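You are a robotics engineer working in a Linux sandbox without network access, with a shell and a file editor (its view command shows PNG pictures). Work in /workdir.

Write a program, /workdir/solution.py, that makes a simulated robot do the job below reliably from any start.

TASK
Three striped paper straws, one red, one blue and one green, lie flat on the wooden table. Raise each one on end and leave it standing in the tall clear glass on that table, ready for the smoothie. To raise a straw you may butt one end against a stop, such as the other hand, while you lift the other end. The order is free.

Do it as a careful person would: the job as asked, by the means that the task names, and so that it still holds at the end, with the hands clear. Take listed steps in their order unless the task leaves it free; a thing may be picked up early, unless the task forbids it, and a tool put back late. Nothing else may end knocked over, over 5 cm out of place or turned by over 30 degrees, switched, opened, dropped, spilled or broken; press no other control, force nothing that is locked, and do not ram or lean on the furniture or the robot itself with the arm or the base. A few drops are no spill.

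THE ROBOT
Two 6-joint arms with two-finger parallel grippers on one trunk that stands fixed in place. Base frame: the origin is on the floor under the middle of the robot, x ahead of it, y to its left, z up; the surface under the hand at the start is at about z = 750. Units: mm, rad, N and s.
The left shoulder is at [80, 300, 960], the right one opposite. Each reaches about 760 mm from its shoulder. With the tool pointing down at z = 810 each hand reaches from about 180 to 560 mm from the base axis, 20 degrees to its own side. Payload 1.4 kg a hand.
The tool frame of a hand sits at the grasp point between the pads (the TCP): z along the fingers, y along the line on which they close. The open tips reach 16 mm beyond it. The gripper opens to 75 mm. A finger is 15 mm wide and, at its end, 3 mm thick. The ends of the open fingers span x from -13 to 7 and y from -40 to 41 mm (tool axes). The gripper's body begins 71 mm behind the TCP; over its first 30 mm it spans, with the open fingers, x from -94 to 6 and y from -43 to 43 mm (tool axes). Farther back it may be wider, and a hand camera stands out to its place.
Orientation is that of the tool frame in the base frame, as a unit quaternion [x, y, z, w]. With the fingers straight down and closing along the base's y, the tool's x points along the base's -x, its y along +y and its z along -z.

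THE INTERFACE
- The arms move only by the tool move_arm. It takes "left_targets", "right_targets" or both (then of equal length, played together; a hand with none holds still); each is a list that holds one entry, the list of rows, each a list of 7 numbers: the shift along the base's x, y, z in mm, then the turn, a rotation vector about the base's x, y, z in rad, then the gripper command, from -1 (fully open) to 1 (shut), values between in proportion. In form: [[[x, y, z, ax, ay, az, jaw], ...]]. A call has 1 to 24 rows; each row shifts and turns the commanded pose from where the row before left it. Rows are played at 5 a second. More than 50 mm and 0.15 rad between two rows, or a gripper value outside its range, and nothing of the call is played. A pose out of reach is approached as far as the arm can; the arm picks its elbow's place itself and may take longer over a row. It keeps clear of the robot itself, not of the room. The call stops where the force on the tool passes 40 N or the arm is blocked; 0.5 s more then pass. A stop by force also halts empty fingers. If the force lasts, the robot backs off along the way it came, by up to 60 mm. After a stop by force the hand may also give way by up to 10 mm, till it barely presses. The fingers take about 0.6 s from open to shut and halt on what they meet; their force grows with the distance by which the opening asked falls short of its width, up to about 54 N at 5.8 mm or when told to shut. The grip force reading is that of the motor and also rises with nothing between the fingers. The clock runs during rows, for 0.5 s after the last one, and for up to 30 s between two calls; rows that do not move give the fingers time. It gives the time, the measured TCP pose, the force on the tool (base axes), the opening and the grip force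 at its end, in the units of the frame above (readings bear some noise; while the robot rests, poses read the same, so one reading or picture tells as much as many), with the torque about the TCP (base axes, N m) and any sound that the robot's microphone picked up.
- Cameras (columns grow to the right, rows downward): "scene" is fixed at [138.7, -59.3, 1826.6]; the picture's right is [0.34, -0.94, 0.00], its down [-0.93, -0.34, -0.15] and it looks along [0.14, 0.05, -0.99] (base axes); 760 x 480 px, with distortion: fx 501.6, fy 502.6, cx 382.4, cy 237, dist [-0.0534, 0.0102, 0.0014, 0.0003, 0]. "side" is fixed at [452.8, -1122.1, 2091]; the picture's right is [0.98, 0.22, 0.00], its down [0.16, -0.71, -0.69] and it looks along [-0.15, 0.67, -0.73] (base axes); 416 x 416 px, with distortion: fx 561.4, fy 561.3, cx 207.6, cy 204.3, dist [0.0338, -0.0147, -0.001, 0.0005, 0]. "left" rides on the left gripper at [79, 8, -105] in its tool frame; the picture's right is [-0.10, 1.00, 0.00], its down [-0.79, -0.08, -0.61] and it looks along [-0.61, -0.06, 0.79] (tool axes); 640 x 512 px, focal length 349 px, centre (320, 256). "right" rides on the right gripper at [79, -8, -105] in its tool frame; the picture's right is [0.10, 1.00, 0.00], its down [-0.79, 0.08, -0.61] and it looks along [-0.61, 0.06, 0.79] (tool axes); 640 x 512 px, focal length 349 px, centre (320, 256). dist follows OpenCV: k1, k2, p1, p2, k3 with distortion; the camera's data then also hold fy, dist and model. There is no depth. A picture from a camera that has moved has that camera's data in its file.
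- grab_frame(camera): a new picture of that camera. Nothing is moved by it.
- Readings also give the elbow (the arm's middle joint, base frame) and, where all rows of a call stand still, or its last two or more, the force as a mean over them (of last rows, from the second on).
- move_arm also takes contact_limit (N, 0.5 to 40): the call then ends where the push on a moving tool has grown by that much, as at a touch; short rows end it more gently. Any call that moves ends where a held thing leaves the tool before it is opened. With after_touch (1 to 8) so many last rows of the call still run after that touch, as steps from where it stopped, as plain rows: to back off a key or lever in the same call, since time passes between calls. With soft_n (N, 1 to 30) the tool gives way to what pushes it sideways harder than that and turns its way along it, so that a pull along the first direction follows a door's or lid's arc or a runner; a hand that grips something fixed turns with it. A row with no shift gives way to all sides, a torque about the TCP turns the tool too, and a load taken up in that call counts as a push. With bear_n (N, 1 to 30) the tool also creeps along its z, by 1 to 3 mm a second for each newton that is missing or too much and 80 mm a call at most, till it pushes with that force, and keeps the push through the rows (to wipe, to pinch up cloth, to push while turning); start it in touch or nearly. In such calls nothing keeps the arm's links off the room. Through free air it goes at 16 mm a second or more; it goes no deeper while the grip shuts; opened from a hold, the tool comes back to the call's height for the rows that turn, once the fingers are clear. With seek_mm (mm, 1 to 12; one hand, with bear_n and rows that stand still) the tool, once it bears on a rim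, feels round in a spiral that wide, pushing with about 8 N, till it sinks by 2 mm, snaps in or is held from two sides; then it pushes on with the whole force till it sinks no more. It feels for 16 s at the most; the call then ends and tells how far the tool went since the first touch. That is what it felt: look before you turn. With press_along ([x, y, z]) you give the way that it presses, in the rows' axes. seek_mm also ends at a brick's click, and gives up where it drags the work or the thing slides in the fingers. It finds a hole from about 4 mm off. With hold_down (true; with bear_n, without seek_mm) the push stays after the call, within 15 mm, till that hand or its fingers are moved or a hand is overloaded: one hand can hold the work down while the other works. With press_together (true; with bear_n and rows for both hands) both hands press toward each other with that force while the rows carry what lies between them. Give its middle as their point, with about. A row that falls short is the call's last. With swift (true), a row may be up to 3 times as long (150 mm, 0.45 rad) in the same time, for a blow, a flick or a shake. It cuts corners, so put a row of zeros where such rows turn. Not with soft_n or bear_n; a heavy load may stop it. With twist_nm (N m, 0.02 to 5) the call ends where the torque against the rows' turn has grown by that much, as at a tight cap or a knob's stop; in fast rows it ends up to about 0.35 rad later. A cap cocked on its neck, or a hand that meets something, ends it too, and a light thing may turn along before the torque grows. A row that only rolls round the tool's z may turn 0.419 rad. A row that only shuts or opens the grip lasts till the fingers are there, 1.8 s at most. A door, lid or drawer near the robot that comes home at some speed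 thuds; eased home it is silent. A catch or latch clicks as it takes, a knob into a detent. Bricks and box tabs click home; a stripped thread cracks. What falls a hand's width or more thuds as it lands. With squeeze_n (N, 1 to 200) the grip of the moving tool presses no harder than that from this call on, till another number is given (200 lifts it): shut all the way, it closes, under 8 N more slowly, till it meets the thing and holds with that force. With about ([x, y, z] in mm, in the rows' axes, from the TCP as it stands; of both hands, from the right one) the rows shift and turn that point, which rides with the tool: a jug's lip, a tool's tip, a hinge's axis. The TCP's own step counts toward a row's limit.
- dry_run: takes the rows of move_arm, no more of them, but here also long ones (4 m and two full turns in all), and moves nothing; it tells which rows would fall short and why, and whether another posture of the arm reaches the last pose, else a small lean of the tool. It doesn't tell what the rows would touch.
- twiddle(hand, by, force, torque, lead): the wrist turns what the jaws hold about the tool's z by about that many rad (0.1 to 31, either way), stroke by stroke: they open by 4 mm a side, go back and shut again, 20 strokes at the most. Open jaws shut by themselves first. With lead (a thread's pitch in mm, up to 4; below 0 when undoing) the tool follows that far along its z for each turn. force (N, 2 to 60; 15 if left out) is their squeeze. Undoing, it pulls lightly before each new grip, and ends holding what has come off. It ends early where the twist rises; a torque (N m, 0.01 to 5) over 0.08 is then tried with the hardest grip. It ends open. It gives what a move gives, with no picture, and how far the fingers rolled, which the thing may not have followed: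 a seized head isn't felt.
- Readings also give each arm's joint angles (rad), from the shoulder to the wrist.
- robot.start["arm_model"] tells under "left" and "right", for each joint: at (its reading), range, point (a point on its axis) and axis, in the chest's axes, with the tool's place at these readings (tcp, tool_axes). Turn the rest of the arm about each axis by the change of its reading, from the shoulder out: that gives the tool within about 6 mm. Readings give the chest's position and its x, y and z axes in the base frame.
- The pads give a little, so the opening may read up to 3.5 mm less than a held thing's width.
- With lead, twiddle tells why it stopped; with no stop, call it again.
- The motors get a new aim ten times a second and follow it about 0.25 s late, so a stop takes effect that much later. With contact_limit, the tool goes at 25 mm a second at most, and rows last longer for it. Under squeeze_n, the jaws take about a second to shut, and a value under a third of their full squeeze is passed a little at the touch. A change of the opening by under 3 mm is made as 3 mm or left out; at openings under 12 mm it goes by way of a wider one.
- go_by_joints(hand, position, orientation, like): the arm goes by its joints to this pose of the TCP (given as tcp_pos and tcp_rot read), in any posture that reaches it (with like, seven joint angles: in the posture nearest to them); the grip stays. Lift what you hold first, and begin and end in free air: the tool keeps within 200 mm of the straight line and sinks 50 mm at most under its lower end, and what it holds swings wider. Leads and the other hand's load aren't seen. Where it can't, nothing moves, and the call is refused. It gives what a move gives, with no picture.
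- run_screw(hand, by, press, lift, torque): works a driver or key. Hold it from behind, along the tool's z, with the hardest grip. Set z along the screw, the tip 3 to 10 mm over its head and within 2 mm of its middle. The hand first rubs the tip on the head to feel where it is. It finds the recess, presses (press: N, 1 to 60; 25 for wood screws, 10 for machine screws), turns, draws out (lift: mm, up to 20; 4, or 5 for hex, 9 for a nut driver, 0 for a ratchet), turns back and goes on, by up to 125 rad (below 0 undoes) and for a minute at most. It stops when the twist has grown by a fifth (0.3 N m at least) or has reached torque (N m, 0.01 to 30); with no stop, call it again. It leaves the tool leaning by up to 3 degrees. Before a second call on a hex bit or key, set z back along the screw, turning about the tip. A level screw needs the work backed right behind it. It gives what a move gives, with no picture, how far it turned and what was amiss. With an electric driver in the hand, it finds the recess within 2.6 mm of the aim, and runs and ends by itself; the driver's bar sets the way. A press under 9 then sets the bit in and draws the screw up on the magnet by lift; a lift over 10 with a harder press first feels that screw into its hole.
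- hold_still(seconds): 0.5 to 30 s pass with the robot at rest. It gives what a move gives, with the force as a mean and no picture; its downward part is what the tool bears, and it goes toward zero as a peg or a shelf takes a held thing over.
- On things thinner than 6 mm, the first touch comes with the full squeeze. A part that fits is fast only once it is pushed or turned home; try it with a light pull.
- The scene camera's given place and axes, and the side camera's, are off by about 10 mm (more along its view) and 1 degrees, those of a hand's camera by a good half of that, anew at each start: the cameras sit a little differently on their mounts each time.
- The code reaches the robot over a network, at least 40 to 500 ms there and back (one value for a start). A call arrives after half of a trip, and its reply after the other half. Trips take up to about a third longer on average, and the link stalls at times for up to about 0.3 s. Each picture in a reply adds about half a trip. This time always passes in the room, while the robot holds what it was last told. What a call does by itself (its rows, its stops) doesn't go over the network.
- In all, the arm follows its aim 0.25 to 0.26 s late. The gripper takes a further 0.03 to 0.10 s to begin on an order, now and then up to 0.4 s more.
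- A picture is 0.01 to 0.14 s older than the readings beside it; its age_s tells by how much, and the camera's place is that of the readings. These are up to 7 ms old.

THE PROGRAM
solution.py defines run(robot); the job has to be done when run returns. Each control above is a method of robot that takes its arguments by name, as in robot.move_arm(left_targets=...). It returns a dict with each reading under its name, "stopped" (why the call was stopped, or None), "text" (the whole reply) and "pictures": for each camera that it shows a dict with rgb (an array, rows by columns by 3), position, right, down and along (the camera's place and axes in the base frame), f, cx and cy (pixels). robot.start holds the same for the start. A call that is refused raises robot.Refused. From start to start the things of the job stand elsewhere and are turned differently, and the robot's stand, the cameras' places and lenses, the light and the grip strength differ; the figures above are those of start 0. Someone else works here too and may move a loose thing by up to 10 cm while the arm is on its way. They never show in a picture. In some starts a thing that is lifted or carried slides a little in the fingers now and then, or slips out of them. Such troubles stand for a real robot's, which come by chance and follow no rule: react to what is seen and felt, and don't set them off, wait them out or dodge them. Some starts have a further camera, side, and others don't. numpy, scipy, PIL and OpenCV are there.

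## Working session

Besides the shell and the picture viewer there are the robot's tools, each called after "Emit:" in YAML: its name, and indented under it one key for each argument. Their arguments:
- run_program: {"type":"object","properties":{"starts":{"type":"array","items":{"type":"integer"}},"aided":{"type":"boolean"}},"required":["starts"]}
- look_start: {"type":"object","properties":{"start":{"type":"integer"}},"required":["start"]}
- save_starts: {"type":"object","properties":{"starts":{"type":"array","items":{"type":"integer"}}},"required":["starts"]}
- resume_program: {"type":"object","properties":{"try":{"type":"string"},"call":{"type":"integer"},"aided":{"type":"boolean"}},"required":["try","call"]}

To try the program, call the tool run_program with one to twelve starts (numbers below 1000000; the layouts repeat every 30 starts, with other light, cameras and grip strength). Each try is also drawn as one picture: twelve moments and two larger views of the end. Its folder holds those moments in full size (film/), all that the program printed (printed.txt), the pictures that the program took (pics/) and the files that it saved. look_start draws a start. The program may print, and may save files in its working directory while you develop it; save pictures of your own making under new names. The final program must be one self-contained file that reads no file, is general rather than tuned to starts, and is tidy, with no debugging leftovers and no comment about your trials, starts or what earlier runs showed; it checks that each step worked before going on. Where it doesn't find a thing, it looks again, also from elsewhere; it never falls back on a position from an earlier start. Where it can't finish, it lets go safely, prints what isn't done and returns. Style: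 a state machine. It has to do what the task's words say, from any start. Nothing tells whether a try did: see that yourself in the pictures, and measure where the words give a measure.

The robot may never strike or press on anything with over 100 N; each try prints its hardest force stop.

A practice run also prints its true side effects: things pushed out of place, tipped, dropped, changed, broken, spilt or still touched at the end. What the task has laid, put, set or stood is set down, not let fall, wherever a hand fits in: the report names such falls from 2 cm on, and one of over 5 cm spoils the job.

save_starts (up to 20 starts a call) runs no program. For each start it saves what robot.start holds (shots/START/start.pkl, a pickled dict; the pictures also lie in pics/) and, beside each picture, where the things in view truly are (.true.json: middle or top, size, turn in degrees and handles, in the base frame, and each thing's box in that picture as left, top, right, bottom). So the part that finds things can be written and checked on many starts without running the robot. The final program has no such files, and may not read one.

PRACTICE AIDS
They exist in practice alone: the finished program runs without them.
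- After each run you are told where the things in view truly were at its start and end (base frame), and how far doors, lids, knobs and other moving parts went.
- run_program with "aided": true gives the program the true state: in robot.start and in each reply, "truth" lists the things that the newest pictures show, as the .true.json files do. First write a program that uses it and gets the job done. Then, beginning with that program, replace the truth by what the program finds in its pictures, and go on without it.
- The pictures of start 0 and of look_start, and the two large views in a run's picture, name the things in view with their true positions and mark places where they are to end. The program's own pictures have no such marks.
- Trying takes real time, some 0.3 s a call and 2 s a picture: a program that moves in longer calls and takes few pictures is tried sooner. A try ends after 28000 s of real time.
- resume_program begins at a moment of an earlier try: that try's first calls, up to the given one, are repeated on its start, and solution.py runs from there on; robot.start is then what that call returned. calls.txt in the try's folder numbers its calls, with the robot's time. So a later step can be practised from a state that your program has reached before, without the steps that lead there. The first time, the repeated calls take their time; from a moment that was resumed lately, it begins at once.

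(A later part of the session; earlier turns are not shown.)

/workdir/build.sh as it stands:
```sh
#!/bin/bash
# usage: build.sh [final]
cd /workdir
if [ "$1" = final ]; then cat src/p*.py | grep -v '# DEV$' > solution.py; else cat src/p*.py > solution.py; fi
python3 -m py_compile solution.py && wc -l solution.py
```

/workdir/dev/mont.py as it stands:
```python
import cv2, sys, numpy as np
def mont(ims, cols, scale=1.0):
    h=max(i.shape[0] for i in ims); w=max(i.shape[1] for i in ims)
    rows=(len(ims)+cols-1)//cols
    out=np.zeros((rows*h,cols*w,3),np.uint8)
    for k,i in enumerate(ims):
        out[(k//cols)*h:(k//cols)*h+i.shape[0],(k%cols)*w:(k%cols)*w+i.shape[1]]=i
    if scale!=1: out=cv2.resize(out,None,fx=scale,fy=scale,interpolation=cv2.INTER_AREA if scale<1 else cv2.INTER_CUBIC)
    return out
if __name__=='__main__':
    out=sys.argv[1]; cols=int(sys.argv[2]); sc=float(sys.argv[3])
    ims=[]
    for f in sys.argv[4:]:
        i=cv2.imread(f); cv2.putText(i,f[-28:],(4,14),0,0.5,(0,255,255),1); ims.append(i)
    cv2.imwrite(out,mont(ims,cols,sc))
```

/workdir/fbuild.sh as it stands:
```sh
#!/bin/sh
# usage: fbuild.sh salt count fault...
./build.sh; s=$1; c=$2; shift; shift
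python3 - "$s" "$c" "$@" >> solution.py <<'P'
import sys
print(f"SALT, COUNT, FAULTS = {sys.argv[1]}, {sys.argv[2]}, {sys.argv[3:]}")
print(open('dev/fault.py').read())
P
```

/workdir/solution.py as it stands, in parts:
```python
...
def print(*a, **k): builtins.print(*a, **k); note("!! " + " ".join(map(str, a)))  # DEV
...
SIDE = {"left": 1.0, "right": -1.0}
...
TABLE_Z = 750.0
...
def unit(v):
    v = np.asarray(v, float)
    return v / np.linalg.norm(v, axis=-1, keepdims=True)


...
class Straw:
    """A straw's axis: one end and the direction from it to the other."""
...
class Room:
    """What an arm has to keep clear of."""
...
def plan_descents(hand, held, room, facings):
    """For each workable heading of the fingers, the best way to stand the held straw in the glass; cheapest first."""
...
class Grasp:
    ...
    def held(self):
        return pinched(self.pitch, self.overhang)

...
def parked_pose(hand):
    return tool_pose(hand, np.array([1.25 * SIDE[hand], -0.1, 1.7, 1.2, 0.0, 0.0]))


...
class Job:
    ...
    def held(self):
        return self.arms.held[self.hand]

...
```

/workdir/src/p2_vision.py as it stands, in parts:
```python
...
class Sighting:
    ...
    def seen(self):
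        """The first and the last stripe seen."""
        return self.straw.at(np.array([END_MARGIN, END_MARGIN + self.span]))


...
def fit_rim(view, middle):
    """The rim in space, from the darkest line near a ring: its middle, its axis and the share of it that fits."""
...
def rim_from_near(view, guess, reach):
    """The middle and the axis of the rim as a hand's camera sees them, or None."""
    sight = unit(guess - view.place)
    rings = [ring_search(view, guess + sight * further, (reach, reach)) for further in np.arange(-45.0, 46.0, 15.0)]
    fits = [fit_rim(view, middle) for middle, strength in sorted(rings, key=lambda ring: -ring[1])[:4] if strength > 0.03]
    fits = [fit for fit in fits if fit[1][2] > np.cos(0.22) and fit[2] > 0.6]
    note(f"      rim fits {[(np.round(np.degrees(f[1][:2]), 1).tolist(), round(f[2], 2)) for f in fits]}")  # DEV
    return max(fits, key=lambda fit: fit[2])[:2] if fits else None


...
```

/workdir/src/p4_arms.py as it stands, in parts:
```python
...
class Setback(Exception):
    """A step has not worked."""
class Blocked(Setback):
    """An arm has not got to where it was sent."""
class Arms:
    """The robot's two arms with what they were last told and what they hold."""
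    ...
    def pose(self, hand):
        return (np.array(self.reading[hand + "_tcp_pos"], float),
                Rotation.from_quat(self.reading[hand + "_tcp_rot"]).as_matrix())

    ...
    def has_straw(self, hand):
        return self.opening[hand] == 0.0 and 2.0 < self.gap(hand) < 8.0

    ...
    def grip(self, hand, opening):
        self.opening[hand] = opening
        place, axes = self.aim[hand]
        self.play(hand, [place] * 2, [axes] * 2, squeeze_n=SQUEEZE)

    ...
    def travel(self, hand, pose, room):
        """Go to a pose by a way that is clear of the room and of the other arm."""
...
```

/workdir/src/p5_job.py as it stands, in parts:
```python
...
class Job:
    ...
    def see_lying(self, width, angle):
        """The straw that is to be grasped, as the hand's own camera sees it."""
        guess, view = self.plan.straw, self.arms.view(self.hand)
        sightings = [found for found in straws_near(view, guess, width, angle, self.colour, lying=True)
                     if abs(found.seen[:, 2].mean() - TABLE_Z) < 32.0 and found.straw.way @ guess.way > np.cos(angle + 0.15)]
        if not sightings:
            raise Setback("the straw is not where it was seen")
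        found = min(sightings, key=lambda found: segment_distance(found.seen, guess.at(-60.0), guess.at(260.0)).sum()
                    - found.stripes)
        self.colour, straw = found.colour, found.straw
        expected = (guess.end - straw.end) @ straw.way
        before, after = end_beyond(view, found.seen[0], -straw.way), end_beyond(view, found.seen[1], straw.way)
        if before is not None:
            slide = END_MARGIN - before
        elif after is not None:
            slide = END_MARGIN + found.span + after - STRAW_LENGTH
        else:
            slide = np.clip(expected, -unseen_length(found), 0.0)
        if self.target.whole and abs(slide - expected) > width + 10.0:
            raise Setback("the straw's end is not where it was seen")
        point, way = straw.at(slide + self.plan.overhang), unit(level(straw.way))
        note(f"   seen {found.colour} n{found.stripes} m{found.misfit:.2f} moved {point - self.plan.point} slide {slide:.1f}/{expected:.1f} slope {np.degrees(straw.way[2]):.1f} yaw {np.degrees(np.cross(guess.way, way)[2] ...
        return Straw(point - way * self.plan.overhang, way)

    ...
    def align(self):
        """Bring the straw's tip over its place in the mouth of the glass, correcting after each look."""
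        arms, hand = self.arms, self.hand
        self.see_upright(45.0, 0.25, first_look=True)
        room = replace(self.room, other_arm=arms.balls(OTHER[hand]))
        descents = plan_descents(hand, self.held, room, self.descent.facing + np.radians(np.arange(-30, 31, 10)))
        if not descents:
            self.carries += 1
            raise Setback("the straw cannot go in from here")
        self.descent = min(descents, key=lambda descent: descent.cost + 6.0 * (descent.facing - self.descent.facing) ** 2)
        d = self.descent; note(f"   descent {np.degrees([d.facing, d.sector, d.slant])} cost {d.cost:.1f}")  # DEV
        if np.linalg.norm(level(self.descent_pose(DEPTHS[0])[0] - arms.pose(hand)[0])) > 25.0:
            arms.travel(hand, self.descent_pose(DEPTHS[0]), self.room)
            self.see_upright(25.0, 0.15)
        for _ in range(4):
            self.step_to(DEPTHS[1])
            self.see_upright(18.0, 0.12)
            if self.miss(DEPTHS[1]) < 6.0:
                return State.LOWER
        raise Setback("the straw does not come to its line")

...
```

```bash
cd /workdir && grep -h "TEXT" runs/023_*/log.txt | sed -E 's/[-0-9.]+/#/g' | sort | uniq -c; python3 dev/scan.py runs/023_*; grep -B32 -A12 "!! check" runs/023_start106/log.txt | cut -c1-200
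```

```text
023_start103
  r p0 t0 o20 c0.8 r12:6 r10:4 r10:2 T1,-0,F5 H14/-2° H13/3° A1 U20r-25d11 U20r0d0m2 I18z-1d0m1 I17z-0d1m2 F9 D142 ov21 =1
  l p0 t0 o20 c2.5 b12:8 b11:4 b10:1 T1,-0,F4 H13/1° H14/1° A2 U18r-15d18 U19r0d0m1 I18z-4d1m2m2 F8 D141 ov20 =2
  l p10 t0 o20 c2.2 g8:17 g11:3 g11:2 T1,1,F4 H14/12° H14/12° A3 U17r-7d10 U19r-3d1m3 I18z-0d1m2 I19z0d0m1 F7 D137 ov16 =3 ign
023_start105
  l p0 t0 o20 c0.0 g11:23 g11:6 g11:2 T2,1,F5 H13/-4° H15/-4° A7 U16r12d7 U19r-1d1m2 I18z-1d1m1 I18z0d0m1 F7 D136 ov19 =1
  l p0 t0 o20 c0.4 b12:11 b11:6 b11:4 T0,0,F6 H12/-3° H12/-3° A5 U15r8d22 U18r1d3m5 I17z-0d0m3 I18z1d1m2 F8 D139 ov20 =2
  r p0 t5 o20 c0.4 r13:30 r10:9 r10:5 T1,-1,F3 H12/0° H16/4° A3 U22r-43d19 U22r-0d1m2 I20z0d0m2 I21z2d1m1 F8 D140 ov3 =3
023_start106
  r p0 t0 o20 c0.2 r11:23 r11:4 r11:2 T1,-0,F4 H13/1° H14/0° A3 U19r-8d15 U20r-1d0m1 I19z-0d1m1 I20z-1d0m1 F8 D140 ov19 =1
  r p0 t0 o20 c0.2 b12:14 b10:5 b10:1 T1,-0,F4 H12/0° H15/0° A2 U19r-16d9 U19r-1d0m2 I19z-0d0m2 I19z0d0m1 F7 D137 ov19 =2
  r p0 t0 o20 c0.1 g14:12 g10:4 g10:2 T3,-0,F5 H12/1° H14/1° A1 U19r-17d6 U19r1d3m4 I17z-0d1m3 I20z-0d0m2 F8 D141 ov21
    !! check: the rim is not in view
    [298] INSPECT A1
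023_start107
  l p-10 t0 o20 c0.8 b15:28 b9:6 b9:2 T3,3,F3 H14/-7° H15/-7° A1 U19r-12d3 U19r-0d3m3 I18z-0d1m3 I19z1d1m3 F5 D134 ov20 =1
  r p0 t0 o20 c1.3 g13:9 g11:2 g10:1 T1,-0,F4 H14/0° H16/3° A2 U14r4d12 U20r-9d3m2 I19z0d0m0 I20z1d0m3 F9 D142 ov11 =2
  r p-10 t0 o155 RELAY c5.6 r22:10 r22:2 r22:5 T1,1,F4 H13/-12° [246] LAY_DOWN F8
  r p0 t0 o20 c0.0 r13:5 r11:3 r10:2 T0,0,F4 H12/0° H13/3° A2 U17r-4d11 U19r1d1m3 I17z1d1m3 I19z4d1m1 F8 D139 ov21 =3
023_start108
  l p0 t0 o20 c0.1 b14:13 b10:2 b10:1 T1,-2,F5 H11/0° H11/-1° A3 U17r-7d6 U19r-0d0m2 I18z-0d0m3 I18z1d1m2 F7 D137 ov20 =1
  l p0 t0 o20 c0.8 g13:11 g10:3 g10:2 T1,-1,F5 H12/0° H11/-0° A2 U17r-4d3 U19r-0d1m2 I17z-0d0m0 I18z2d0m1 F7 D136 ov20 =2
  r p-10 t-5 o100 RELAY c5.5 r22:11 r18:6 r19:5 T1,-0,F4 H12/-10° [176] LAY_DOWN F9
  r p0 t0 o20 c0.0 r14:9 r10:6 r10:1 T0,-1,F4 H11/-0° H11/-1° A1 U18r-10d3 U19r-0d0m1 I19z-0d1m1 I18z2d0m2 F7 D137 ov20 =3
023_start109
  r p0 t0 o20 c0.0 r8:38 r10:8 r10:3 T1,0,F4 H12/-4° H12/-4° A2 U17r13d21 U22r-1d3m3 I21z-0d0m2 I21z0d0m2 F8 D142 ov19 =1
  l p0 t0 o20 c0.3 b11:18 b11:8 b11:4 T1,2,F4 H13/-5° H15/-5° A1 U16r21d20 U19r-0d0m1 I17z0d1m2 I18z4d1m2 F7 D137 ov24 =2
  l p0 t-5 o20 c0.8 g13:15 g10:6 g11:3 T1,1,F6 H13/-1° H14/-1° A2 U18r25d17 U21r-0d1m2 I20z-0d0m2 I20z1d0m2 F8 D136 ov28 =3
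023_start110
  r p0 t0 o20 c0.0 g12:16 g10:5 g11:2 T0,0,F5 H14/-3° H14/-2° A1 U18r6d17 U22r-8d2m3 I21z-1d1m0 I21z0d1m1 F9 D142 ov12 =1
  l p0 t0 o20 c0.4 b12:5 b10:3 b9:2 T1,-1,F4 H12/-1° H12/-2° A2 U18r0d2 U18r-1d0m1 I17z-0d1m1 I18z2d0m1 F7 D136 ov19 =2
  r p0 t0 o20 c0.5 r12:5 r11:5 r11:3 T1,-0,F5 H14/-2° H13/-2° A0 U16r13d12 U22r-9d2m4 I20z-0d1m1 I20z-1d1m0 F8 D141 ov11 =3
023_start111
  r p0 t0 o20 c0.2 r11:15 r11:5 r10:3 T1,1,F4 H14/-0° H13/-0° A3 U19r-25d19 U19r1d1m2 I18z0d0m1 I19z1d0m2 F7 D138 ov20 =1
  r p0 t0 o20 c0.3 g12:10 g10:4 g9:4 T1,1,F4 H12/0° H13/-0° A2 U19r-24d21 U19r-2d1m2 I19z-1d1m2 I18z1d0m0 F10 D141 ov18 =2
  l p0 t0 o20 c0.2 b12:7 b10:5 b10:2 T1,1,F5 H14/0° H13/1° A4 U18r-10d19 U19r-1d0m3 I19z-0d0m1 I18z0d0m1 F7 D135 ov18 =3
023_start112
  l p0 t0 o20 c0.0 b10:22 b10:1 b10:0 T3,-1,F5 H11/1° H12/2° A1 U18r-3d14 U18r-0d3m2 I18z-2d1m1 I17z-1d1m1 F7 D135 ov20 =1
  l p0 t0 o20 c0.2 g14:15 g10:2 g10:0 T1,-2,F4 H12/1° H11/1° A1 U19r-7d3 U19r-0d0m1 I18z0d0m2 I18z1d0m4 F7 D139 ov19 =2
  l p0 t-10 o20 c2.2 r12:17 r10:2 r10:1 T1,-0,F3 H13/1° H14/1° A1 U17r-1d3 U23r-9d2m2 I23z-0d0m4 I21z-1d0m3 F9 D143 ov11 =3
023_start113
  r p0 t0 o20 c0.0 g15:18 g11:3 g11:2 T2,2,F4 H15/3° H15/3° A5 U19r-16d12 U19r0d2m3 I19z0d0m1 I19z2d0m2 F7 D137 ov20 =1
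  l p-10 t5 o20 c1.7 b13:20 b9:3 b9:3 T3,2,F4 H14/-10° H15/-9° A2 U19r-16d9 U19r-1d1m0 I18z-1d0m2 I15z2d0m1 F7 D136 ov18 =2
  r p0 t0 o130 RELAY c5.0 r22:7 r22:2 r22:1 T1,2,F5 H15/2° [188] LAY_DOWN F9
  r p0 t0 o20 c0.0 r15:15 r11:3 r11:3 T0,1,F4 H15/4° H16/4° A5 U20r-19d4 U19r0d2m4 I17z1d1m1 I18z2d0m0 F9 D143 ov20 =3
023_start114
  l p0 t0 o20 c0.0 b13:12 b9:3 b9:1 T1,-1,F6 H13/0° H13/2° A3 U18r3d12 U20r-1d2m2 I19z-0d1m2 I16z1d0m1 F6 D133 ov19 =1
  l p0 t0 o20 c0.1 g12:3 g9:3 g9:2 T2,-1,F5 H11/-1° H12/-1° A2 U19r-2d8 U19r-0d3m4 I18z-0d1m1 I19z0d0m3 F7 D137 ov20 =2
  r p0 t5 o20 c1.0 r13:8 r10:2 r10:2 T1,1,F5 H14/0° H14/0° A2 U18r-9d2 U19r3d3m4 I18z0d1m0 I18z2d0m1 F8 D139 ov22 =3
023_start115
  r p0 t0 o20 c1.1 r15:24 r11:8 r10:4 T2,-0,F3 H12/-3° H13/-2° A3 U19r8d10 U19r0d3m3 I18z1d0m0 I19z3d0m2 F7 D139 ov20 =1
  l p-10 t0 o100 RELAY c5.1 b18:6 b18:4 b18:1 T1,-0,F3 H13/-11° [104] LAY_DOWN F9
  l p0 t0 o20 c0.3 b12:7 b11:5 b11:2 T1,-0,F4 H13/0° H13/-0° A3 U16r-1d9 U19r-1d3m3 I18z0d0m1 I19z2d1m1 F8 D138 ov18 =2
  l p-10 t0 o70 RELAY c5.3 g19:2 g16:2 g17:4 T1,0,F3 H12/-11° [222] LAY_DOWN F9
  l p0 t0 o20 c0.0 g12:6 g11:5 g11:1 T3,0,F4 H12/-2° H13/-2° A2 U17r-0d9 U19r-1d1m1 I17z-0d0m1 I18z-0d1m1 F7 D137 ov19 =3
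   closed 5.1 F 12.9 load 3.2 z -0.5
   held n7 pinch [ 2.  -0.1 11.6] way [0.5 0.9] first -9.4 gap 5.1
[229] CARRY
   ring [ 582.  -150.5  900. ] 0.091 True
   descent [30. 90.  0.] cost 2.3/2.8 watch [-147.2  162.6  194. ] x [-0.9 -0.4  0.2]
   held n7 pinch [ 2.  -0.6 13.8] way [0.5 1.2] first -10.2 gap 4.8
      rim fits [([3.2, 0.0], 0.8), ([3.2, 0.0], 0.8), ([3.2, 0.0], 0.81), ([3.2, 0.0], 0.8)]
   aim off [-0.9  1.  -0.5]
[248] ALIGN
      rim fits [([3.4, -0.1], 0.76), ([3.4, -0.1], 0.76), ([3.4, -0.1], 0.75)]
   standing? red n21 top [17.5 25.9 53.7] cross [14.1 20.2  0. ] foot [   5.4    5.8 -136. ] seen [  48.3 -136.4]
   standing? blue n15 top [-18.2 -41.   42.1] cross [ -9.8 -29.    0. ] foot [  17.4    9.9 -136. ] seen [ 36.9 -88.6]
   upright n19 m0.10 rise -16.7 seen rim [ 578.7 -150.   894.3]
      tip [-17.4  -4.7  38.2] lean [2.5 0.5] rim [ 576.2 -149.4  916.7] d[-5.8  1.1 16.7] over 19.9 way [ 0.7 -1.1]
   descent [30. 90.  0.] cost 1.6
      rim fits [([3.3, -0.1], 0.76), ([3.1, -0.1], 0.76), ([3.1, -0.1], 0.75), ([-1.9, 6.0], 0.66)]
   upright n19 m0.15 rise 0.8 seen rim [ 578.7 -149.9  894.4]
      tip [ 3.3  2.2 17.1] lean [-0.3  0.1] rim [ 574.2 -147.   916.7] d[-2.   2.3  0. ] over 20.6 way [ 0.6 -1.2]
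      miss -16.0 [ 3.3 -2.8  1.1  3.3 -2.8  1.1]
[255] LOWER
   inside n17 m0.12 first 22.9 depth off [-0.4  0.4  0.3]
      tip [ -1.2   7.7 -36.2] lean [0.5 0.6] rim [ 573.7 -147.6  916.7] d[-0.5 -0.5  0. ] over 20.6 way [ 0.6 -1.4]
      miss 35.0 [-1.2  2.7 -1.2 -0.8  2.4 -1.2]
   inside n20 m0.31 first 2.3 depth off [ 0.1 -0.   0.5]
      tip [  0.6   6.8 -79.9] lean [0.  2.5] rim [ 573.4 -147.8  916.7] d[-0.3 -0.3  0. ] over 20.6 way [ 0.6 -1.3]
      miss 80.0 [0.6 1.8 0.1 0.6 1.7 0.1]
   felt [-3.6 -3.8 -4.4 -4.9 -2.7 -4.3 -0.5  0.1] F [0.7, 0.1, -1.7]
   tip depth 140.8 spare 49.1
[274] RELEASE
[278] CHECK
      rim fits []
      rim fits []
!! check: the rim is not in view
[287] RECOVER
[287] SURVEY
   ring [ 582.  -150.5  900. ] 0.105 True
[298] INSPECT
      rim fits [([-2.6, -0.7], 0.88), ([-2.6, -0.7], 0.88), ([-2.6, -0.7], 0.88), ([-2.6, -0.7], 0.88)]
   aim off [-1.1  0.4 -0.3]
      rim fits [([-2.6, -0.8], 0.83), ([-2.6, -0.9], 0.83), ([-2.6, -0.9], 0.83), ([-2.6, -0.9], 0.83)]
   standing? red n21 top [21.6 33.  56.3] cross [15.5 25.6  0. ] foot [   0.7    7.9 -136. ] seen [  50.9 -132.6]
   standing? green n21 top [ 4.6 35.6 56.5] cross [ 2.5 27.4  0. ] foot [  -2.5    7.7 -136. ] seen [  51.1 -132.9]
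   standing? blue n8 top [14.2 -7.  11.6] cross [15.  -5.1  0. ] foot [  24.8   17.9 -136. ] seen [  6.2 -63.5]
!! All straws stand in the glass.
```

```bash
cd /workdir && ls runs/023_start106/pics | grep png | tail -9; cd runs/023_start106/pics; python3 ../../../dev/mont.py ../../../v/a.png 2 1 $(ls *.png | grep -v scene | tail -6)
```

```text
146_left.png
147_left.png
151_left.png
154_left.png
156_left.png
174_left.png
177_scene.png
179_right.png
180_right.png
```

View /workdir/v/a.png

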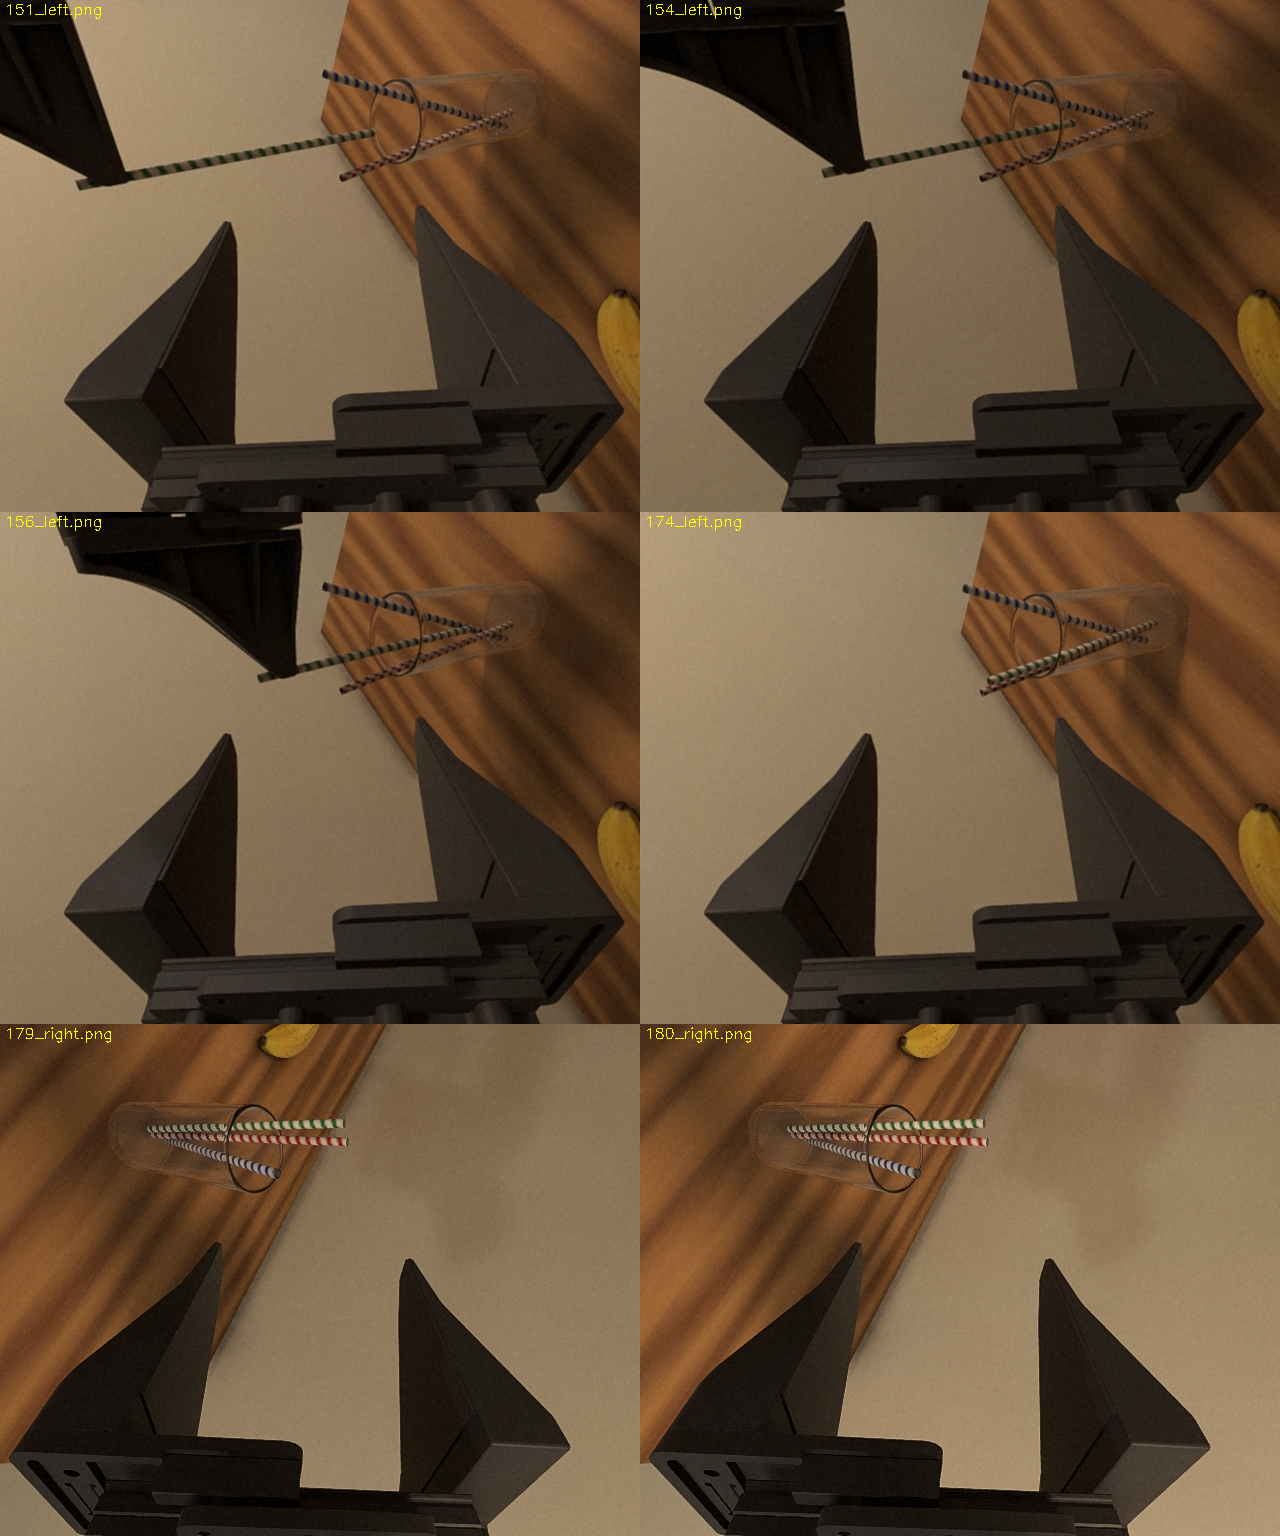

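```bash
cd /workdir && cp solution.py good_dev_023.py && ./build.sh final && grep -n "DEV\|note(\|open(" solution.py; awk 'length>120{print FILENAME": "FNR": "length}' solution.py; python3 -m pyflakes solution.py 2>&1 | head; python3 - <<'EOF'
import ast,re,collections
src=open('/workdir/solution.py').read(); t=ast.parse(src)
names=set()
for n in ast.walk(t):
    if isinstance(n,(ast.FunctionDef,ast.ClassDef)): names.add(n.name)
    if isinstance(n,ast.Name) and isinstance(n.ctx,ast.Store): names.add(n.id)
    if isinstance(n,ast.Attribute) and isinstance(n.ctx,ast.Store): names.add(n.attr)
    if isinstance(n,ast.arg): names.add(n.arg)
    if isinstance(n,ast.alias): names.add(n.asname or n.name)
for n in sorted(names):
    if len(re.findall(r'\b'+n+r'\b',src))<2: print('once',n)
# unused locals
for f in ast.walk(t):
    if isinstance(f,ast.FunctionDef):
        st={n.id for n in ast.walk(f) if isinstance(n,ast.Name) and isinstance(n.ctx,ast.Store)}|{a.arg for a in f.args.args}
        ld={n.id for n in ast.walk(f) if isinstance(n,ast.Name) and isinstance(n.ctx,ast.Load)}
        u=st-ld-{'_','self'}
        if u: print(f.name,u)
EOF
sed -n 1,32p solution.py; grep -n "#" solution.py
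```

```text
1688 solution.py
solution.py: 646: 122
solution.py: 1431: 125
solution.py: 1552: 122
python3.13: No module named pyflakes
once align
once approach
once carry
once choose
once inspect
once release
once search
once survey
"""Stand three paper straws in a tall glass.

The scene camera finds the straws and the glass. One hand pinches a straw near an end, guided by its own
camera, and turns it upright. The other hand's camera watches the straw and the rim while the straw is
lowered to the bottom of the glass. Units are mm and rad, in the base frame unless a name says otherwise.
"""
from dataclasses import dataclass, replace
from enum import Enum, auto
from itertools import product

import cv2
import numpy as np
from scipy import ndimage
from scipy.optimize import least_squares
from scipy.sparse.csgraph import dijkstra
from scipy.spatial.transform import Rotation

UP = np.array([0.0, 0.0, 1.0])
SIDE = {"left": 1.0, "right": -1.0}
OTHER = {"left": "right", "right": "left"}
COLOURS = ("red", "green", "blue")

TABLE_Z = 750.0
TABLE_MIDDLE, TABLE_REACH = np.array([515.0, 0.0, TABLE_Z]), (425.0, 560.0)
STRAW_LENGTH, STRAW_RADIUS = 197.0, 3.0
STRIPE_PITCH, STRIPE_COUNT = 8.86, 22
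GLASS_HEIGHT, GLASS_DEPTH, GLASS_RADIUS, RIM_RADIUS = 150.0, 136.0, 32.0, 30.5
RIM_Z = TABLE_Z + GLASS_HEIGHT


def unit(v):
    v = np.asarray(v, float)
112:# ---------------------------------------------------------------- the arm and the room around it
125:# Balls (x, y, z, radius) in the tool frame; a finger's y counts from its pad.
285:# ---------------------------------------------------------------- seeing
287:# How much darker than the white paper each stripe is in log red, green and blue.
465:        # A true stripe has white paper on both sides, unlike the mouth of the straw.
691:# ---------------------------------------------------------------- planning
972:# ---------------------------------------------------------------- moving
1141:# ---------------------------------------------------------------- the job
1216:    # ---- what is known of the table
1333:    # ---- states
```

```bash
cd /workdir && sed -n '646p;1431p;1552p' solution.py && python3 - <<'EOF'
p='src/p2_vision.py'; s=open(p).read()
old='''    fits = [fit_rim(view, middle) for middle, strength in sorted(rings, key=lambda ring: -ring[1])[:4] if strength > 0.03]
'''
new='''    rings = sorted(rings, key=lambda ring: -ring[1])[:4]
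    fits = [fit_rim(view, middle) for middle, strength in rings if strength > 0.03]
'''
assert old in s; open(p,'w').write(s.replace(old,new))
p='src/p5_job.py'; s=open(p).read()
old='''                     if abs(found.seen[:, 2].mean() - TABLE_Z) < 32.0 and found.straw.way @ guess.way > np.cos(angle + 0.15)]
'''
new='''                     if abs(found.seen[:, 2].mean() - TABLE_Z) < 32.0
                     and found.straw.way @ guess.way > np.cos(angle + 0.15)]
'''
assert old in s; s=s.replace(old,new)
old='''        descents = plan_descents(hand, self.held, room, self.descent.facing + np.radians(np.arange(-30, 31, 10)))
'''
new='''        facing = self.descent.facing
        descents = plan_descents(hand, self.held, room, facing + np.radians(np.arange(-30, 31, 10)))
'''
assert old in s; s=s.replace(old,new)
old="descent.cost + 6.0 * (descent.facing - self.descent.facing) ** 2)"
assert old in s; s=s.replace(old,"descent.cost + 6.0 * (descent.facing - facing) ** 2)")
open(p,'w').write(s)
EOF
./build.sh final; awk 'length>120{print FNR": "length}' solution.py; sed -n 972,1140p solution.py
```

```text
    fits = [fit_rim(view, middle) for middle, strength in sorted(rings, key=lambda ring: -ring[1])[:4] if strength > 0.03]
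                     if abs(found.seen[:, 2].mean() - TABLE_Z) < 32.0 and found.straw.way @ guess.way > np.cos(angle + 0.15)]
        self.descent = min(descents, key=lambda descent: descent.cost + 6.0 * (descent.facing - self.descent.facing) ** 2)
1691 solution.py

# ---------------------------------------------------------------- moving

SQUEEZE, TOUCH_FORCE = 10.0, 10.0
ROWS_PER_CALL = 24


class Setback(Exception):
    """A step has not worked."""


class Blocked(Setback):
    """An arm has not got to where it was sent."""


class Arms:
    """The robot's two arms with what they were last told and what they hold."""

    def __init__(self, robot):
        self.robot, self.reading = robot, robot.start
        self.aim = {hand: self.pose(hand) for hand in SIDE}
        self.opening = {hand: self.gap(hand) for hand in SIDE}
        self.held = dict.fromkeys(SIDE)
        self.camera_shift = dict.fromkeys(SIDE)
        self.barred = {hand: [] for hand in SIDE}

    def pose(self, hand):
        return (np.array(self.reading[hand + "_tcp_pos"], float),
                Rotation.from_quat(self.reading[hand + "_tcp_rot"]).as_matrix())

    def gap(self, hand):
        return float(self.reading[hand + "_opening"])

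    def has_straw(self, hand):
        return self.opening[hand] == 0.0 and 2.0 < self.gap(hand) < 8.0

    def balls(self, hand):
        return body_balls(hand, joints_for(hand, *self.pose(hand)), self.gap(hand), self.held[hand])

    def calibrate(self, hand, picture):
        if self.camera_shift[hand] is None and self.gap(hand) > 60.0:
            self.camera_shift[hand] = camera_correction(View(picture), self.pose(hand), self.gap(hand))

    def picture(self, camera):
        return self.robot.grab_frame(camera=camera)["pictures"][camera]

    def view(self, hand):
        picture = self.picture(hand)
        self.calibrate(hand, picture)
        shift = self.camera_shift[hand]
        return View(picture, 0.0 if shift is None else self.pose(hand)[1] @ shift)

    def play(self, hand, places, axes, **options):
        """Send the hand through these poses, one a row, and check that it has followed."""
        jaw = float(np.clip(1.0 - 2.0 * self.opening[hand] / FULL_OPENING, -1.0, 1.0))
        lead = self.aim[hand][0] - self.pose(hand)[0]
        places, axes = np.r_[[self.aim[hand][0]], places], np.r_[[self.aim[hand][1]], axes]
        rows = np.c_[np.diff(places, axis=0), rotvec(axes[1:] @ np.swapaxes(axes[:-1], -1, -2)),
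                     np.full(len(places) - 1, jaw)]
        self.aim[hand], allowed = (places[-1], axes[-1]), 35.0
        for part in np.array_split(rows, -(-len(rows) // ROWS_PER_CALL)):
            try:
                self.reading = self.robot.move_arm(**{hand + "_targets": [part.tolist()]}, **options)
            except self.robot.Refused as refusal:
                self.give_up(hand, f"was refused its rows: {refusal}")
            if self.reading["stopped"]:
                self.give_up(hand, f"stopped: {self.reading['stopped']}")
            if f"{hand} hand out of reach" in self.reading["text"]:
                self.aim[hand], allowed = (self.pose(hand)[0] + lead, axes[-1]), 15.0
                break
        if np.linalg.norm(self.pose(hand)[0] - places[-1]) > min(np.linalg.norm(lead) + allowed, 60.0):
            self.give_up(hand, "fell short")
        if any(self.held[side] is not None and not self.has_straw(side) for side in SIDE):
            raise Setback("the straw has left the fingers")

    def give_up(self, hand, why):
        self.aim[hand] = self.pose(hand)
        raise Blocked(f"the {hand} arm {why}")

    def grip(self, hand, opening):
        self.opening[hand] = opening
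        place, axes = self.aim[hand]
        self.play(hand, [place] * 2, [axes] * 2, squeeze_n=SQUEEZE)

    def shift(self, hand, shift, spin=np.zeros(3), step=20.0):
        """Move the hand in a straight line and turn it evenly."""
        count = int(max(np.linalg.norm(shift) / step, np.linalg.norm(spin) / 0.06)) + 1
        shares = np.arange(1, count + 1)[:, None] / count
        place, axes = self.aim[hand]
        self.play(hand, place + shares * shift, turn(shares * spin) @ axes)

    def reach(self, hand, pose, step=20.0, tries=3, lever=40.0, within=2.0):
        """Move in a straight line till the readings show this pose; the lever weighs a miss in angle."""
        for attempt in range(tries):
            place, axes = self.pose(hand)
            shift, spin = pose[0] - place, rotvec(pose[1] @ axes.T)
            if attempt and max(np.linalg.norm(shift), lever * np.linalg.norm(spin)) < within:
                return
            share = 0.8 if attempt else 1.0
            self.shift(hand, share * shift, share * spin, step)

    def load(self, hand):
        """The upward force on the hand; the joints' friction is part of it."""
        return float(self.reading[hand + "_ft_force"][2])

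    def touch_down(self, hand, place):
        """Lower the hand to a place at the table, no further than till the table is felt, then ease the push."""
        firm = max(self.load(hand), 0.0) + TOUCH_FORCE
        lead = (self.aim[hand][0] - self.pose(hand)[0])[2]
        self.shift(hand, place - self.pose(hand)[0] - 3.0 * UP, step=5.0)
        for attempt in range(4):
            miss = place - self.pose(hand)[0]
            if self.load(hand) > firm or attempt and miss[2] > -1.0:
                break
            self.shift(hand, level(miss) / 2 - 3.0 * UP)
        overdrive = lead - (self.aim[hand][0] - self.pose(hand)[0])[2]
        if self.load(hand) > TOUCH_FORCE / 2:
            self.shift(hand, overdrive * (1.0 - 0.3 * TOUCH_FORCE / self.load(hand)) * UP)

    def feel_down(self, hand, most):
        """Lower the hand in short steps till it no longer follows or is borne up, then ease the push."""
        heights, firm = [self.pose(hand)[0][2]], max(self.load(hand), 0.0) + 1.5 * TOUCH_FORCE
        for _ in range(int(most / 4.0)):
            self.shift(hand, -4.0 * UP)
            heights.append(self.pose(hand)[0][2])
            if self.load(hand) > firm or len(heights) > 3 and heights[-3] - heights[-1] < 2.0:
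                self.shift(hand, 6.0 * UP)
                break

    def travel(self, hand, pose, room):
        """Go to a pose by a way that is clear of the room and of the other arm."""
        start, goal = joints_for(hand, *self.aim[hand]), joints_for(hand, *pose)
        if np.isnan(start).any():
            start = joints_for(hand, *self.pose(hand))
        if np.isnan(start).any() or np.isnan(goal).any():
            raise Setback(f"a pose of the {hand} arm is out of reach")
        if np.abs(goal - start).max() < 0.02:
            return
        room = replace(room, other_arm=self.balls(OTHER[hand]))
        opening = max(self.opening[hand], self.gap(hand))
        for margin in (40.0, 25.0, 12.0):
            path = plan_path(hand, start, goal, room, opening, self.held[hand], margin, self.barred[hand])
            if path is not None:
                break
        else:
            raise Setback(f"the {hand} arm has no clear way")
        for a, b in zip(path, path[1:]):
            try:
                self.play(hand, *joint_leg(hand, a, b))
            except Blocked:
                here = np.nan_to_num(joints_for(hand, *self.pose(hand)))
                self.barred[hand].append(here + 0.15 * unit(b - here))
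                raise
        if np.linalg.norm(self.pose(hand)[0] - pose[0]) > 18.0:
            self.aim[hand] = self.pose(hand)


def joint_leg(hand, start, goal):
    """The poses, one a row, of an eased straight line in joint space."""
    for count in range(2, 400):
        shares = np.linspace(0.0, 1.0, count + 1)
        shares -= 0.7 * np.sin(2 * np.pi * shares) / (2 * np.pi)
        places, axes = tool_pose(hand, start + shares[:, None] * (goal - start))
        if (np.linalg.norm(np.diff(places, axis=0), axis=1).max() < 42.0
                and np.linalg.norm(rotvec(axes[1:] @ np.swapaxes(axes[:-1], -1, -2)), axis=1).max() < 0.14
                and np.diff(shares).max() * np.abs(goal - start).max() < 0.16):
            break
    return places[1:], axes[1:]
```

```bash
cd /workdir && python3 - <<'EOF'
p='src/p4_arms.py'; s=open(p).read()
old=s[s.index("        if any(self.held[side] is not None"):s.index("    def grip(")]
new='''        self.check_hold()

    def check_hold(self):
        if any(self.held[hand] is not None and not self.has_straw(hand) for hand in SIDE):
            raise Setback("the straw has left the fingers")

    def give_up(self, hand, why):
        self.aim[hand] = self.pose(hand)
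        self.check_hold()
        raise Blocked(f"the {hand} arm {why}")

'''
open(p,'w').write(s.replace(old,new))
EOF
./build.sh; cat >> solution.py <<'EOF'

POST = POST - [500.0, 0, 0]
def run(robot):
    np.set_printoptions(precision=1, suppress=True, linewidth=250)
    arms = Arms(robot)
    rim = np.array([309.0, 136.0, 900.0])
    standing = tuple(Straw(rim + top, unit(np.array(foot) - top)) for top, foot in (([8, 35, 55], [2, 6, -136]), ([13, -31, 57], [1, -3, -136]), ([42, 1, 55], [8, 0, -136])))
    for i in range(6):
        try:
            arms.travel("right", parked_pose("right"), Room(rim, standing))
            print("parked", arms.pose("right")[0]); break
        except Setback as e:
            print(e, arms.pose("right")[0], arms.barred)
EOF
```

```text
1731 solution.py
```

Emit:
resume_program:
  try: "019_start72"
  call: 172

```text
start 72: the program ran to its end; ended at 263 s after 4 calls; force stops 0; side effects: none; picture: runs/024_start72/film.png
truly, at the start (base frame, mm): paper straw middle [408.0, -2.0, 753.0], turned -8.0 degrees; tall glass middle [314.0, 136.0, 825.0], turned -165.0 degrees; paper straw middle [404.0, 355.0, 753.0], turned 61.0 degrees; paper straw middle [235.0, 234.0, 753.0], turned -3.0 degrees; banana middle [600.0, 404.0, 769.0], turned 90.0 degrees
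truly, at the end (base frame, mm): paper straw middle [316.0, 156.0, 862.0], turned 88.0 degrees; tall glass middle [314.0, 136.0, 825.0], turned -165.0 degrees; paper straw middle [334.0, 134.0, 862.0], turned 0.0 degrees; paper straw middle [321.0, 117.0, 862.0], turned -71.0 degrees
the right arm fell short [ 155.4  130.9 1044.6] {'left': [], 'right': [array([ 1.8,  0.5,  1.1,  1.2, -1. , -0.3])]}
parked [ 139.5 -566.8 1044.9]
```

```bash
cd /workdir && ./fbuild.sh 7 2 straw_moved glass_moved straw_moved_late slip_lift glass_moved_late slide slide_late slip_inside && tail -3 solution.py
```

```text
1731 solution.py
    print("TEST plan", job.faults, job.when)
    job.run()
```

Emit:
run_program:
  starts: [72,87,90,94,99,103,104,107,109,110,112,115]

```text
start 72: the program ran to its end; ended at 303 s after 219 calls; force stops 0; side effects: none; picture: runs/025_start72/film.png
truly, at the start (base frame, mm): paper straw middle [408.0, -2.0, 753.0], turned -8.0 degrees; tall glass middle [314.0, 136.0, 825.0], turned -165.0 degrees; paper straw middle [404.0, 355.0, 753.0], turned 61.0 degrees; paper straw middle [235.0, 234.0, 753.0], turned -3.0 degrees; banana middle [600.0, 404.0, 769.0], turned 90.0 degrees
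truly, at the end (base frame, mm): paper straw middle [324.0, 155.0, 862.0], turned 82.0 degrees; tall glass middle [314.0, 136.0, 825.0], turned -165.0 degrees; paper straw middle [315.0, 156.0, 862.0], turned 95.0 degrees; paper straw middle [320.0, 117.0, 862.0], turned -70.0 degrees
TEST plan ['straw_moved', 'straw_moved_late'] [0, 1]
TEST straw_moved
TEST straw_moved_late
grasp: the fingers have missed the straw
All straws stand in the glass.

start 87: the program ran to its end; ended at 267 s after 156 calls; force stops 0; side effects: none; picture: runs/025_start87/film.png
truly, at the start (base frame, mm): paper straw middle [273.0, -140.0, 753.0], turned -148.0 degrees; tall glass middle [462.0, 6.0, 825.0], turned -68.0 degrees; paper straw middle [313.0, 157.0, 753.0], turned 70.0 degrees; paper straw middle [209.0, 91.0, 753.0], turned -93.0 degrees; banana middle [604.0, 300.0, 769.0], turned 90.0 degrees
truly, at the end (base frame, mm): paper straw middle [480.0, 15.0, 862.0], turned -145.0 degrees; tall glass middle [462.0, 6.0, 825.0], turned -68.0 degrees; paper straw middle [469.0, -13.0, 862.0], turned 117.0 degrees; paper straw middle [463.0, 6.0, 862.0], turned 43.0 degrees
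TEST plan ['straw_moved', 'slip_inside'] [2, 2]
TEST straw_moved
approach: a straw seems to have been moved
TEST slip_inside
lower: the straw has left the fingers
All straws stand in the glass.

start 90: the program ran to its end; ended at 336 s after 187 calls; force stops 0; side effects: none; picture: runs/025_start90/film.png
truly, at the start (base frame, mm): paper straw middle [279.0, -253.0, 753.0], turned -16.0 degrees; tall glass middle [415.0, 127.0, 825.0], turned -74.0 degrees; paper straw middle [319.0, 209.0, 753.0], turned 171.0 degrees; paper straw middle [208.0, -60.0, 753.0], turned 86.0 degrees; banana middle [609.0, 300.0, 769.0], turned 90.0 degrees
truly, at the end (base frame, mm): paper straw middle [427.0, 144.0, 862.0], turned 45.0 degrees; tall glass middle [415.0, 127.0, 825.0], turned -74.0 degrees; paper straw middle [405.0, 115.0, 860.0], turned 78.0 degrees; paper straw middle [430.0, 114.0, 862.0], turned -43.0 degrees
TEST plan ['slide_late', 'slip_inside'] [0, 2]
TEST slide_late
TEST slip_inside
lower: the straw has left the fingers
All straws stand in the glass.

start 94: the program ran to its end; ended at 256 s after 159 calls; force stops 0; side effects: none; picture: runs/025_start94/film.png
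truly, at the start (base frame, mm): paper straw middle [298.0, -138.0, 753.0], turned 10.0 degrees; tall glass middle [403.0, 203.0, 825.0], turned -90.0 degrees; paper straw middle [272.0, 273.0, 753.0], turned -176.0 degrees; paper straw middle [210.0, 133.0, 753.0], turned 131.0 degrees; banana middle [600.0, 410.0, 769.0], turned 90.0 degrees
truly, at the end (base frame, mm): paper straw middle [410.0, 222.0, 862.0], turned 60.0 degrees; tall glass middle [403.0, 203.0, 825.0], turned -90.0 degrees; paper straw middle [391.0, 187.0, 862.0], turned 36.0 degrees; paper straw middle [418.0, 192.0, 861.0], turned 138.0 degrees
TEST plan ['slip_inside', 'straw_moved'] [2, 2]
TEST slip_inside
lower: the straw has left the fingers
All straws stand in the glass.

start 99: the program ran to its end; ended at 401 s after 230 calls; force stops 0; side effects: none; picture: runs/025_start99/film.png
truly, at the start (base frame, mm): paper straw middle [673.0, -279.0, 753.0], turned 173.0 degrees; tall glass middle [772.0, -19.0, 825.0], turned 23.0 degrees; paper straw middle [607.0, 146.0, 753.0], turned 88.0 degrees; paper straw middle [453.0, -68.0, 753.0], turned 147.0 degrees
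truly, at the end (base frame, mm): paper straw middle [773.0, 1.0, 862.0], turned 84.0 degrees; tall glass middle [772.0, -19.0, 825.0], turned 23.0 degrees; paper straw middle [759.0, -34.0, 862.0], turned -130.0 degrees; paper straw middle [783.0, -1.0, 862.0], turned -109.0 degrees
TEST plan ['glass_moved', 'slip_inside'] [1, 1]
TEST glass_moved
approach: the glass has been moved
TEST slip_inside
lower: the straw has left the fingers
All straws stand in the glass.

start 103: the program ran to its end; ended at 403 s after 211 calls; force stops 0; side effects: none; picture: runs/025_start103/film.png
truly, at the start (base frame, mm): paper straw middle [434.0, 18.0, 753.0], turned 105.0 degrees; tall glass middle [366.0, 169.0, 825.0], turned 4.0 degrees; paper straw middle [447.0, 319.0, 753.0], turned 101.0 degrees; paper straw middle [255.0, 175.0, 753.0], turned 121.0 degrees; banana middle [650.0, 366.0, 769.0], turned 90.0 degrees
truly, at the end (base frame, mm): paper straw middle [374.0, 187.0, 862.0], turned -109.0 degrees; tall glass middle [366.0, 169.0, 825.0], turned 4.0 degrees; paper straw middle [372.0, 150.0, 862.0], turned 97.0 degrees; paper straw middle [361.0, 149.0, 862.0], turned 82.0 degrees
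TEST plan ['straw_moved_late', 'slip_lift'] [1, 2]
TEST straw_moved_late
grasp: the fingers have missed the straw
TEST slip_lift
carry: the straw has left the fingers
All straws stand in the glass.

start 104: the program ran to its end; ended at 329 s after 196 calls; force stops 0; side effects: none; picture: runs/025_start104/film.png
truly, at the start (base frame, mm): paper straw middle [328.0, -112.0, 753.0], turned -41.0 degrees; tall glass middle [361.0, 180.0, 825.0], turned -134.0 degrees; paper straw middle [295.0, 314.0, 753.0], turned -14.0 degrees; paper straw middle [277.0, 118.0, 753.0], turned 103.0 degrees; banana middle [600.0, 391.0, 769.0], turned 90.0 degrees
truly, at the end (base frame, mm): paper straw middle [380.0, 182.0, 861.0], turned -34.0 degrees; tall glass middle [361.0, 180.0, 825.0], turned -134.0 degrees; paper straw middle [360.0, 200.0, 862.0], turned 98.0 degrees; paper straw middle [368.0, 161.0, 862.0], turned 101.0 degrees
TEST plan ['slide_late', 'glass_moved'] [0, 0]
TEST slide_late
TEST glass_moved
approach: the glass has been moved
All straws stand in the glass.

start 107: the program ran to its end; ended at 399 s after 211 calls; force stops 0; side effects: none; picture: runs/025_start107/film.png
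truly, at the start (base frame, mm): paper straw middle [592.0, -212.0, 753.0], turned -172.0 degrees; tall glass middle [615.0, 4.0, 825.0], turned 83.0 degrees; paper straw middle [506.0, 232.0, 753.0], turned 136.0 degrees; paper straw middle [438.0, -29.0, 753.0], turned 156.0 degrees; banana middle [767.0, 300.0, 769.0], turned 90.0 degrees
truly, at the end (base frame, mm): paper straw middle [617.0, 25.0, 862.0], turned 86.0 degrees; tall glass middle [615.0, 4.0, 825.0], turned 83.0 degrees; paper straw middle [624.0, -14.0, 862.0], turned 132.0 degrees; paper straw middle [626.0, 20.0, 862.0], turned 56.0 degrees
TEST plan ['slide_late', 'slide'] [1, 1]
TEST slide_late
TEST slide
All straws stand in the glass.

start 109: the program ran to its end; ended at 327 s after 185 calls; force stops 0; side effects: none; picture: runs/025_start109/film.png
truly, at the start (base frame, mm): paper straw middle [279.0, -91.0, 753.0], turned 70.0 degrees; tall glass middle [447.0, -13.0, 825.0], turned 23.0 degrees; paper straw middle [378.0, 239.0, 753.0], turned -154.0 degrees; paper straw middle [202.0, 132.0, 753.0], turned -103.0 degrees; banana middle [560.0, 350.0, 769.0], turned 90.0 degrees
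truly, at the end (base frame, mm): paper straw middle [456.0, 5.0, 862.0], turned 72.0 degrees; tall glass middle [447.0, -13.0, 825.0], turned 23.0 degrees; paper straw middle [443.0, -33.0, 862.0], turned 81.0 degrees; paper straw middle [459.0, -31.0, 862.0], turned 128.0 degrees
TEST plan ['straw_moved_late', 'slide'] [1, 2]
TEST straw_moved_late
grasp: the fingers have missed the straw
TEST slide
All straws stand in the glass.

start 110: the program ran to its end; ended at 265 s after 146 calls; force stops 0; side effects: none; picture: runs/025_start110/film.png
truly, at the start (base frame, mm): paper straw middle [434.0, -248.0, 753.0], turned 0.0 degrees; tall glass middle [491.0, -140.0, 825.0], turned -30.0 degrees; paper straw middle [361.0, 123.0, 753.0], turned 47.0 degrees; paper straw middle [270.0, -150.0, 753.0], turned -137.0 degrees; banana middle [600.0, 193.0, 769.0], turned 90.0 degrees
truly, at the end (base frame, mm): paper straw middle [508.0, -128.0, 862.0], turned 35.0 degrees; tall glass middle [491.0, -140.0, 825.0], turned -30.0 degrees; paper straw middle [488.0, -158.0, 861.0], turned 53.0 degrees; paper straw middle [490.0, -119.0, 862.0], turned -63.0 degrees
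TEST plan ['slip_inside', 'slide_late'] [0, 1]
TEST slip_inside
lower: the straw has left the fingers
TEST slide_late
All straws stand in the glass.

start 112: the program ran to its end; ended at 383 s after 211 calls; force stops 0; side effects: none; picture: runs/025_start112/film.png
truly, at the start (base frame, mm): paper straw middle [424.0, -143.0, 753.0], turned -160.0 degrees; tall glass middle [510.0, -17.0, 825.0], turned 51.0 degrees; paper straw middle [311.0, 163.0, 753.0], turned -84.0 degrees; paper straw middle [225.0, -5.0, 753.0], turned -79.0 degrees; banana middle [650.0, 255.0, 769.0], turned 90.0 degrees
truly, at the end (base frame, mm): paper straw middle [509.0, -37.0, 862.0], turned -97.0 degrees; tall glass middle [510.0, -17.0, 825.0], turned 51.0 degrees; paper straw middle [515.0, -37.0, 862.0], turned -94.0 degrees; paper straw middle [523.0, -3.0, 862.0], turned 50.0 degrees
TEST plan ['straw_moved_late', 'slip_lift'] [0, 2]
TEST straw_moved_late
grasp: the fingers have missed the straw
TEST slip_lift
carry: the straw has left the fingers
All straws stand in the glass.

start 115: the program ran to its end; ended at 354 s after 254 calls; force stops 0; side effects: none; picture: runs/025_start115/film.png
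truly, at the start (base frame, mm): paper straw middle [495.0, -228.0, 753.0], turned -108.0 degrees; tall glass middle [505.0, -59.0, 825.0], turned -124.0 degrees; paper straw middle [533.0, 226.0, 753.0], turned 12.0 degrees; paper straw middle [471.0, 59.0, 753.0], turned -178.0 degrees; banana middle [717.0, 300.0, 769.0], turned 90.0 degrees
truly, at the end (base frame, mm): paper straw middle [513.0, -41.0, 862.0], turned 63.0 degrees; tall glass middle [505.0, -59.0, 825.0], turned -123.0 degrees; paper straw middle [514.0, -78.0, 862.0], turned -72.0 degrees; paper straw middle [505.0, -79.0, 862.0], turned 90.0 degrees
TEST plan ['slip_lift', 'straw_moved'] [0, 0]
TEST slip_lift
carry: the straw has left the fingers
TEST straw_moved
All straws stand in the glass.
```

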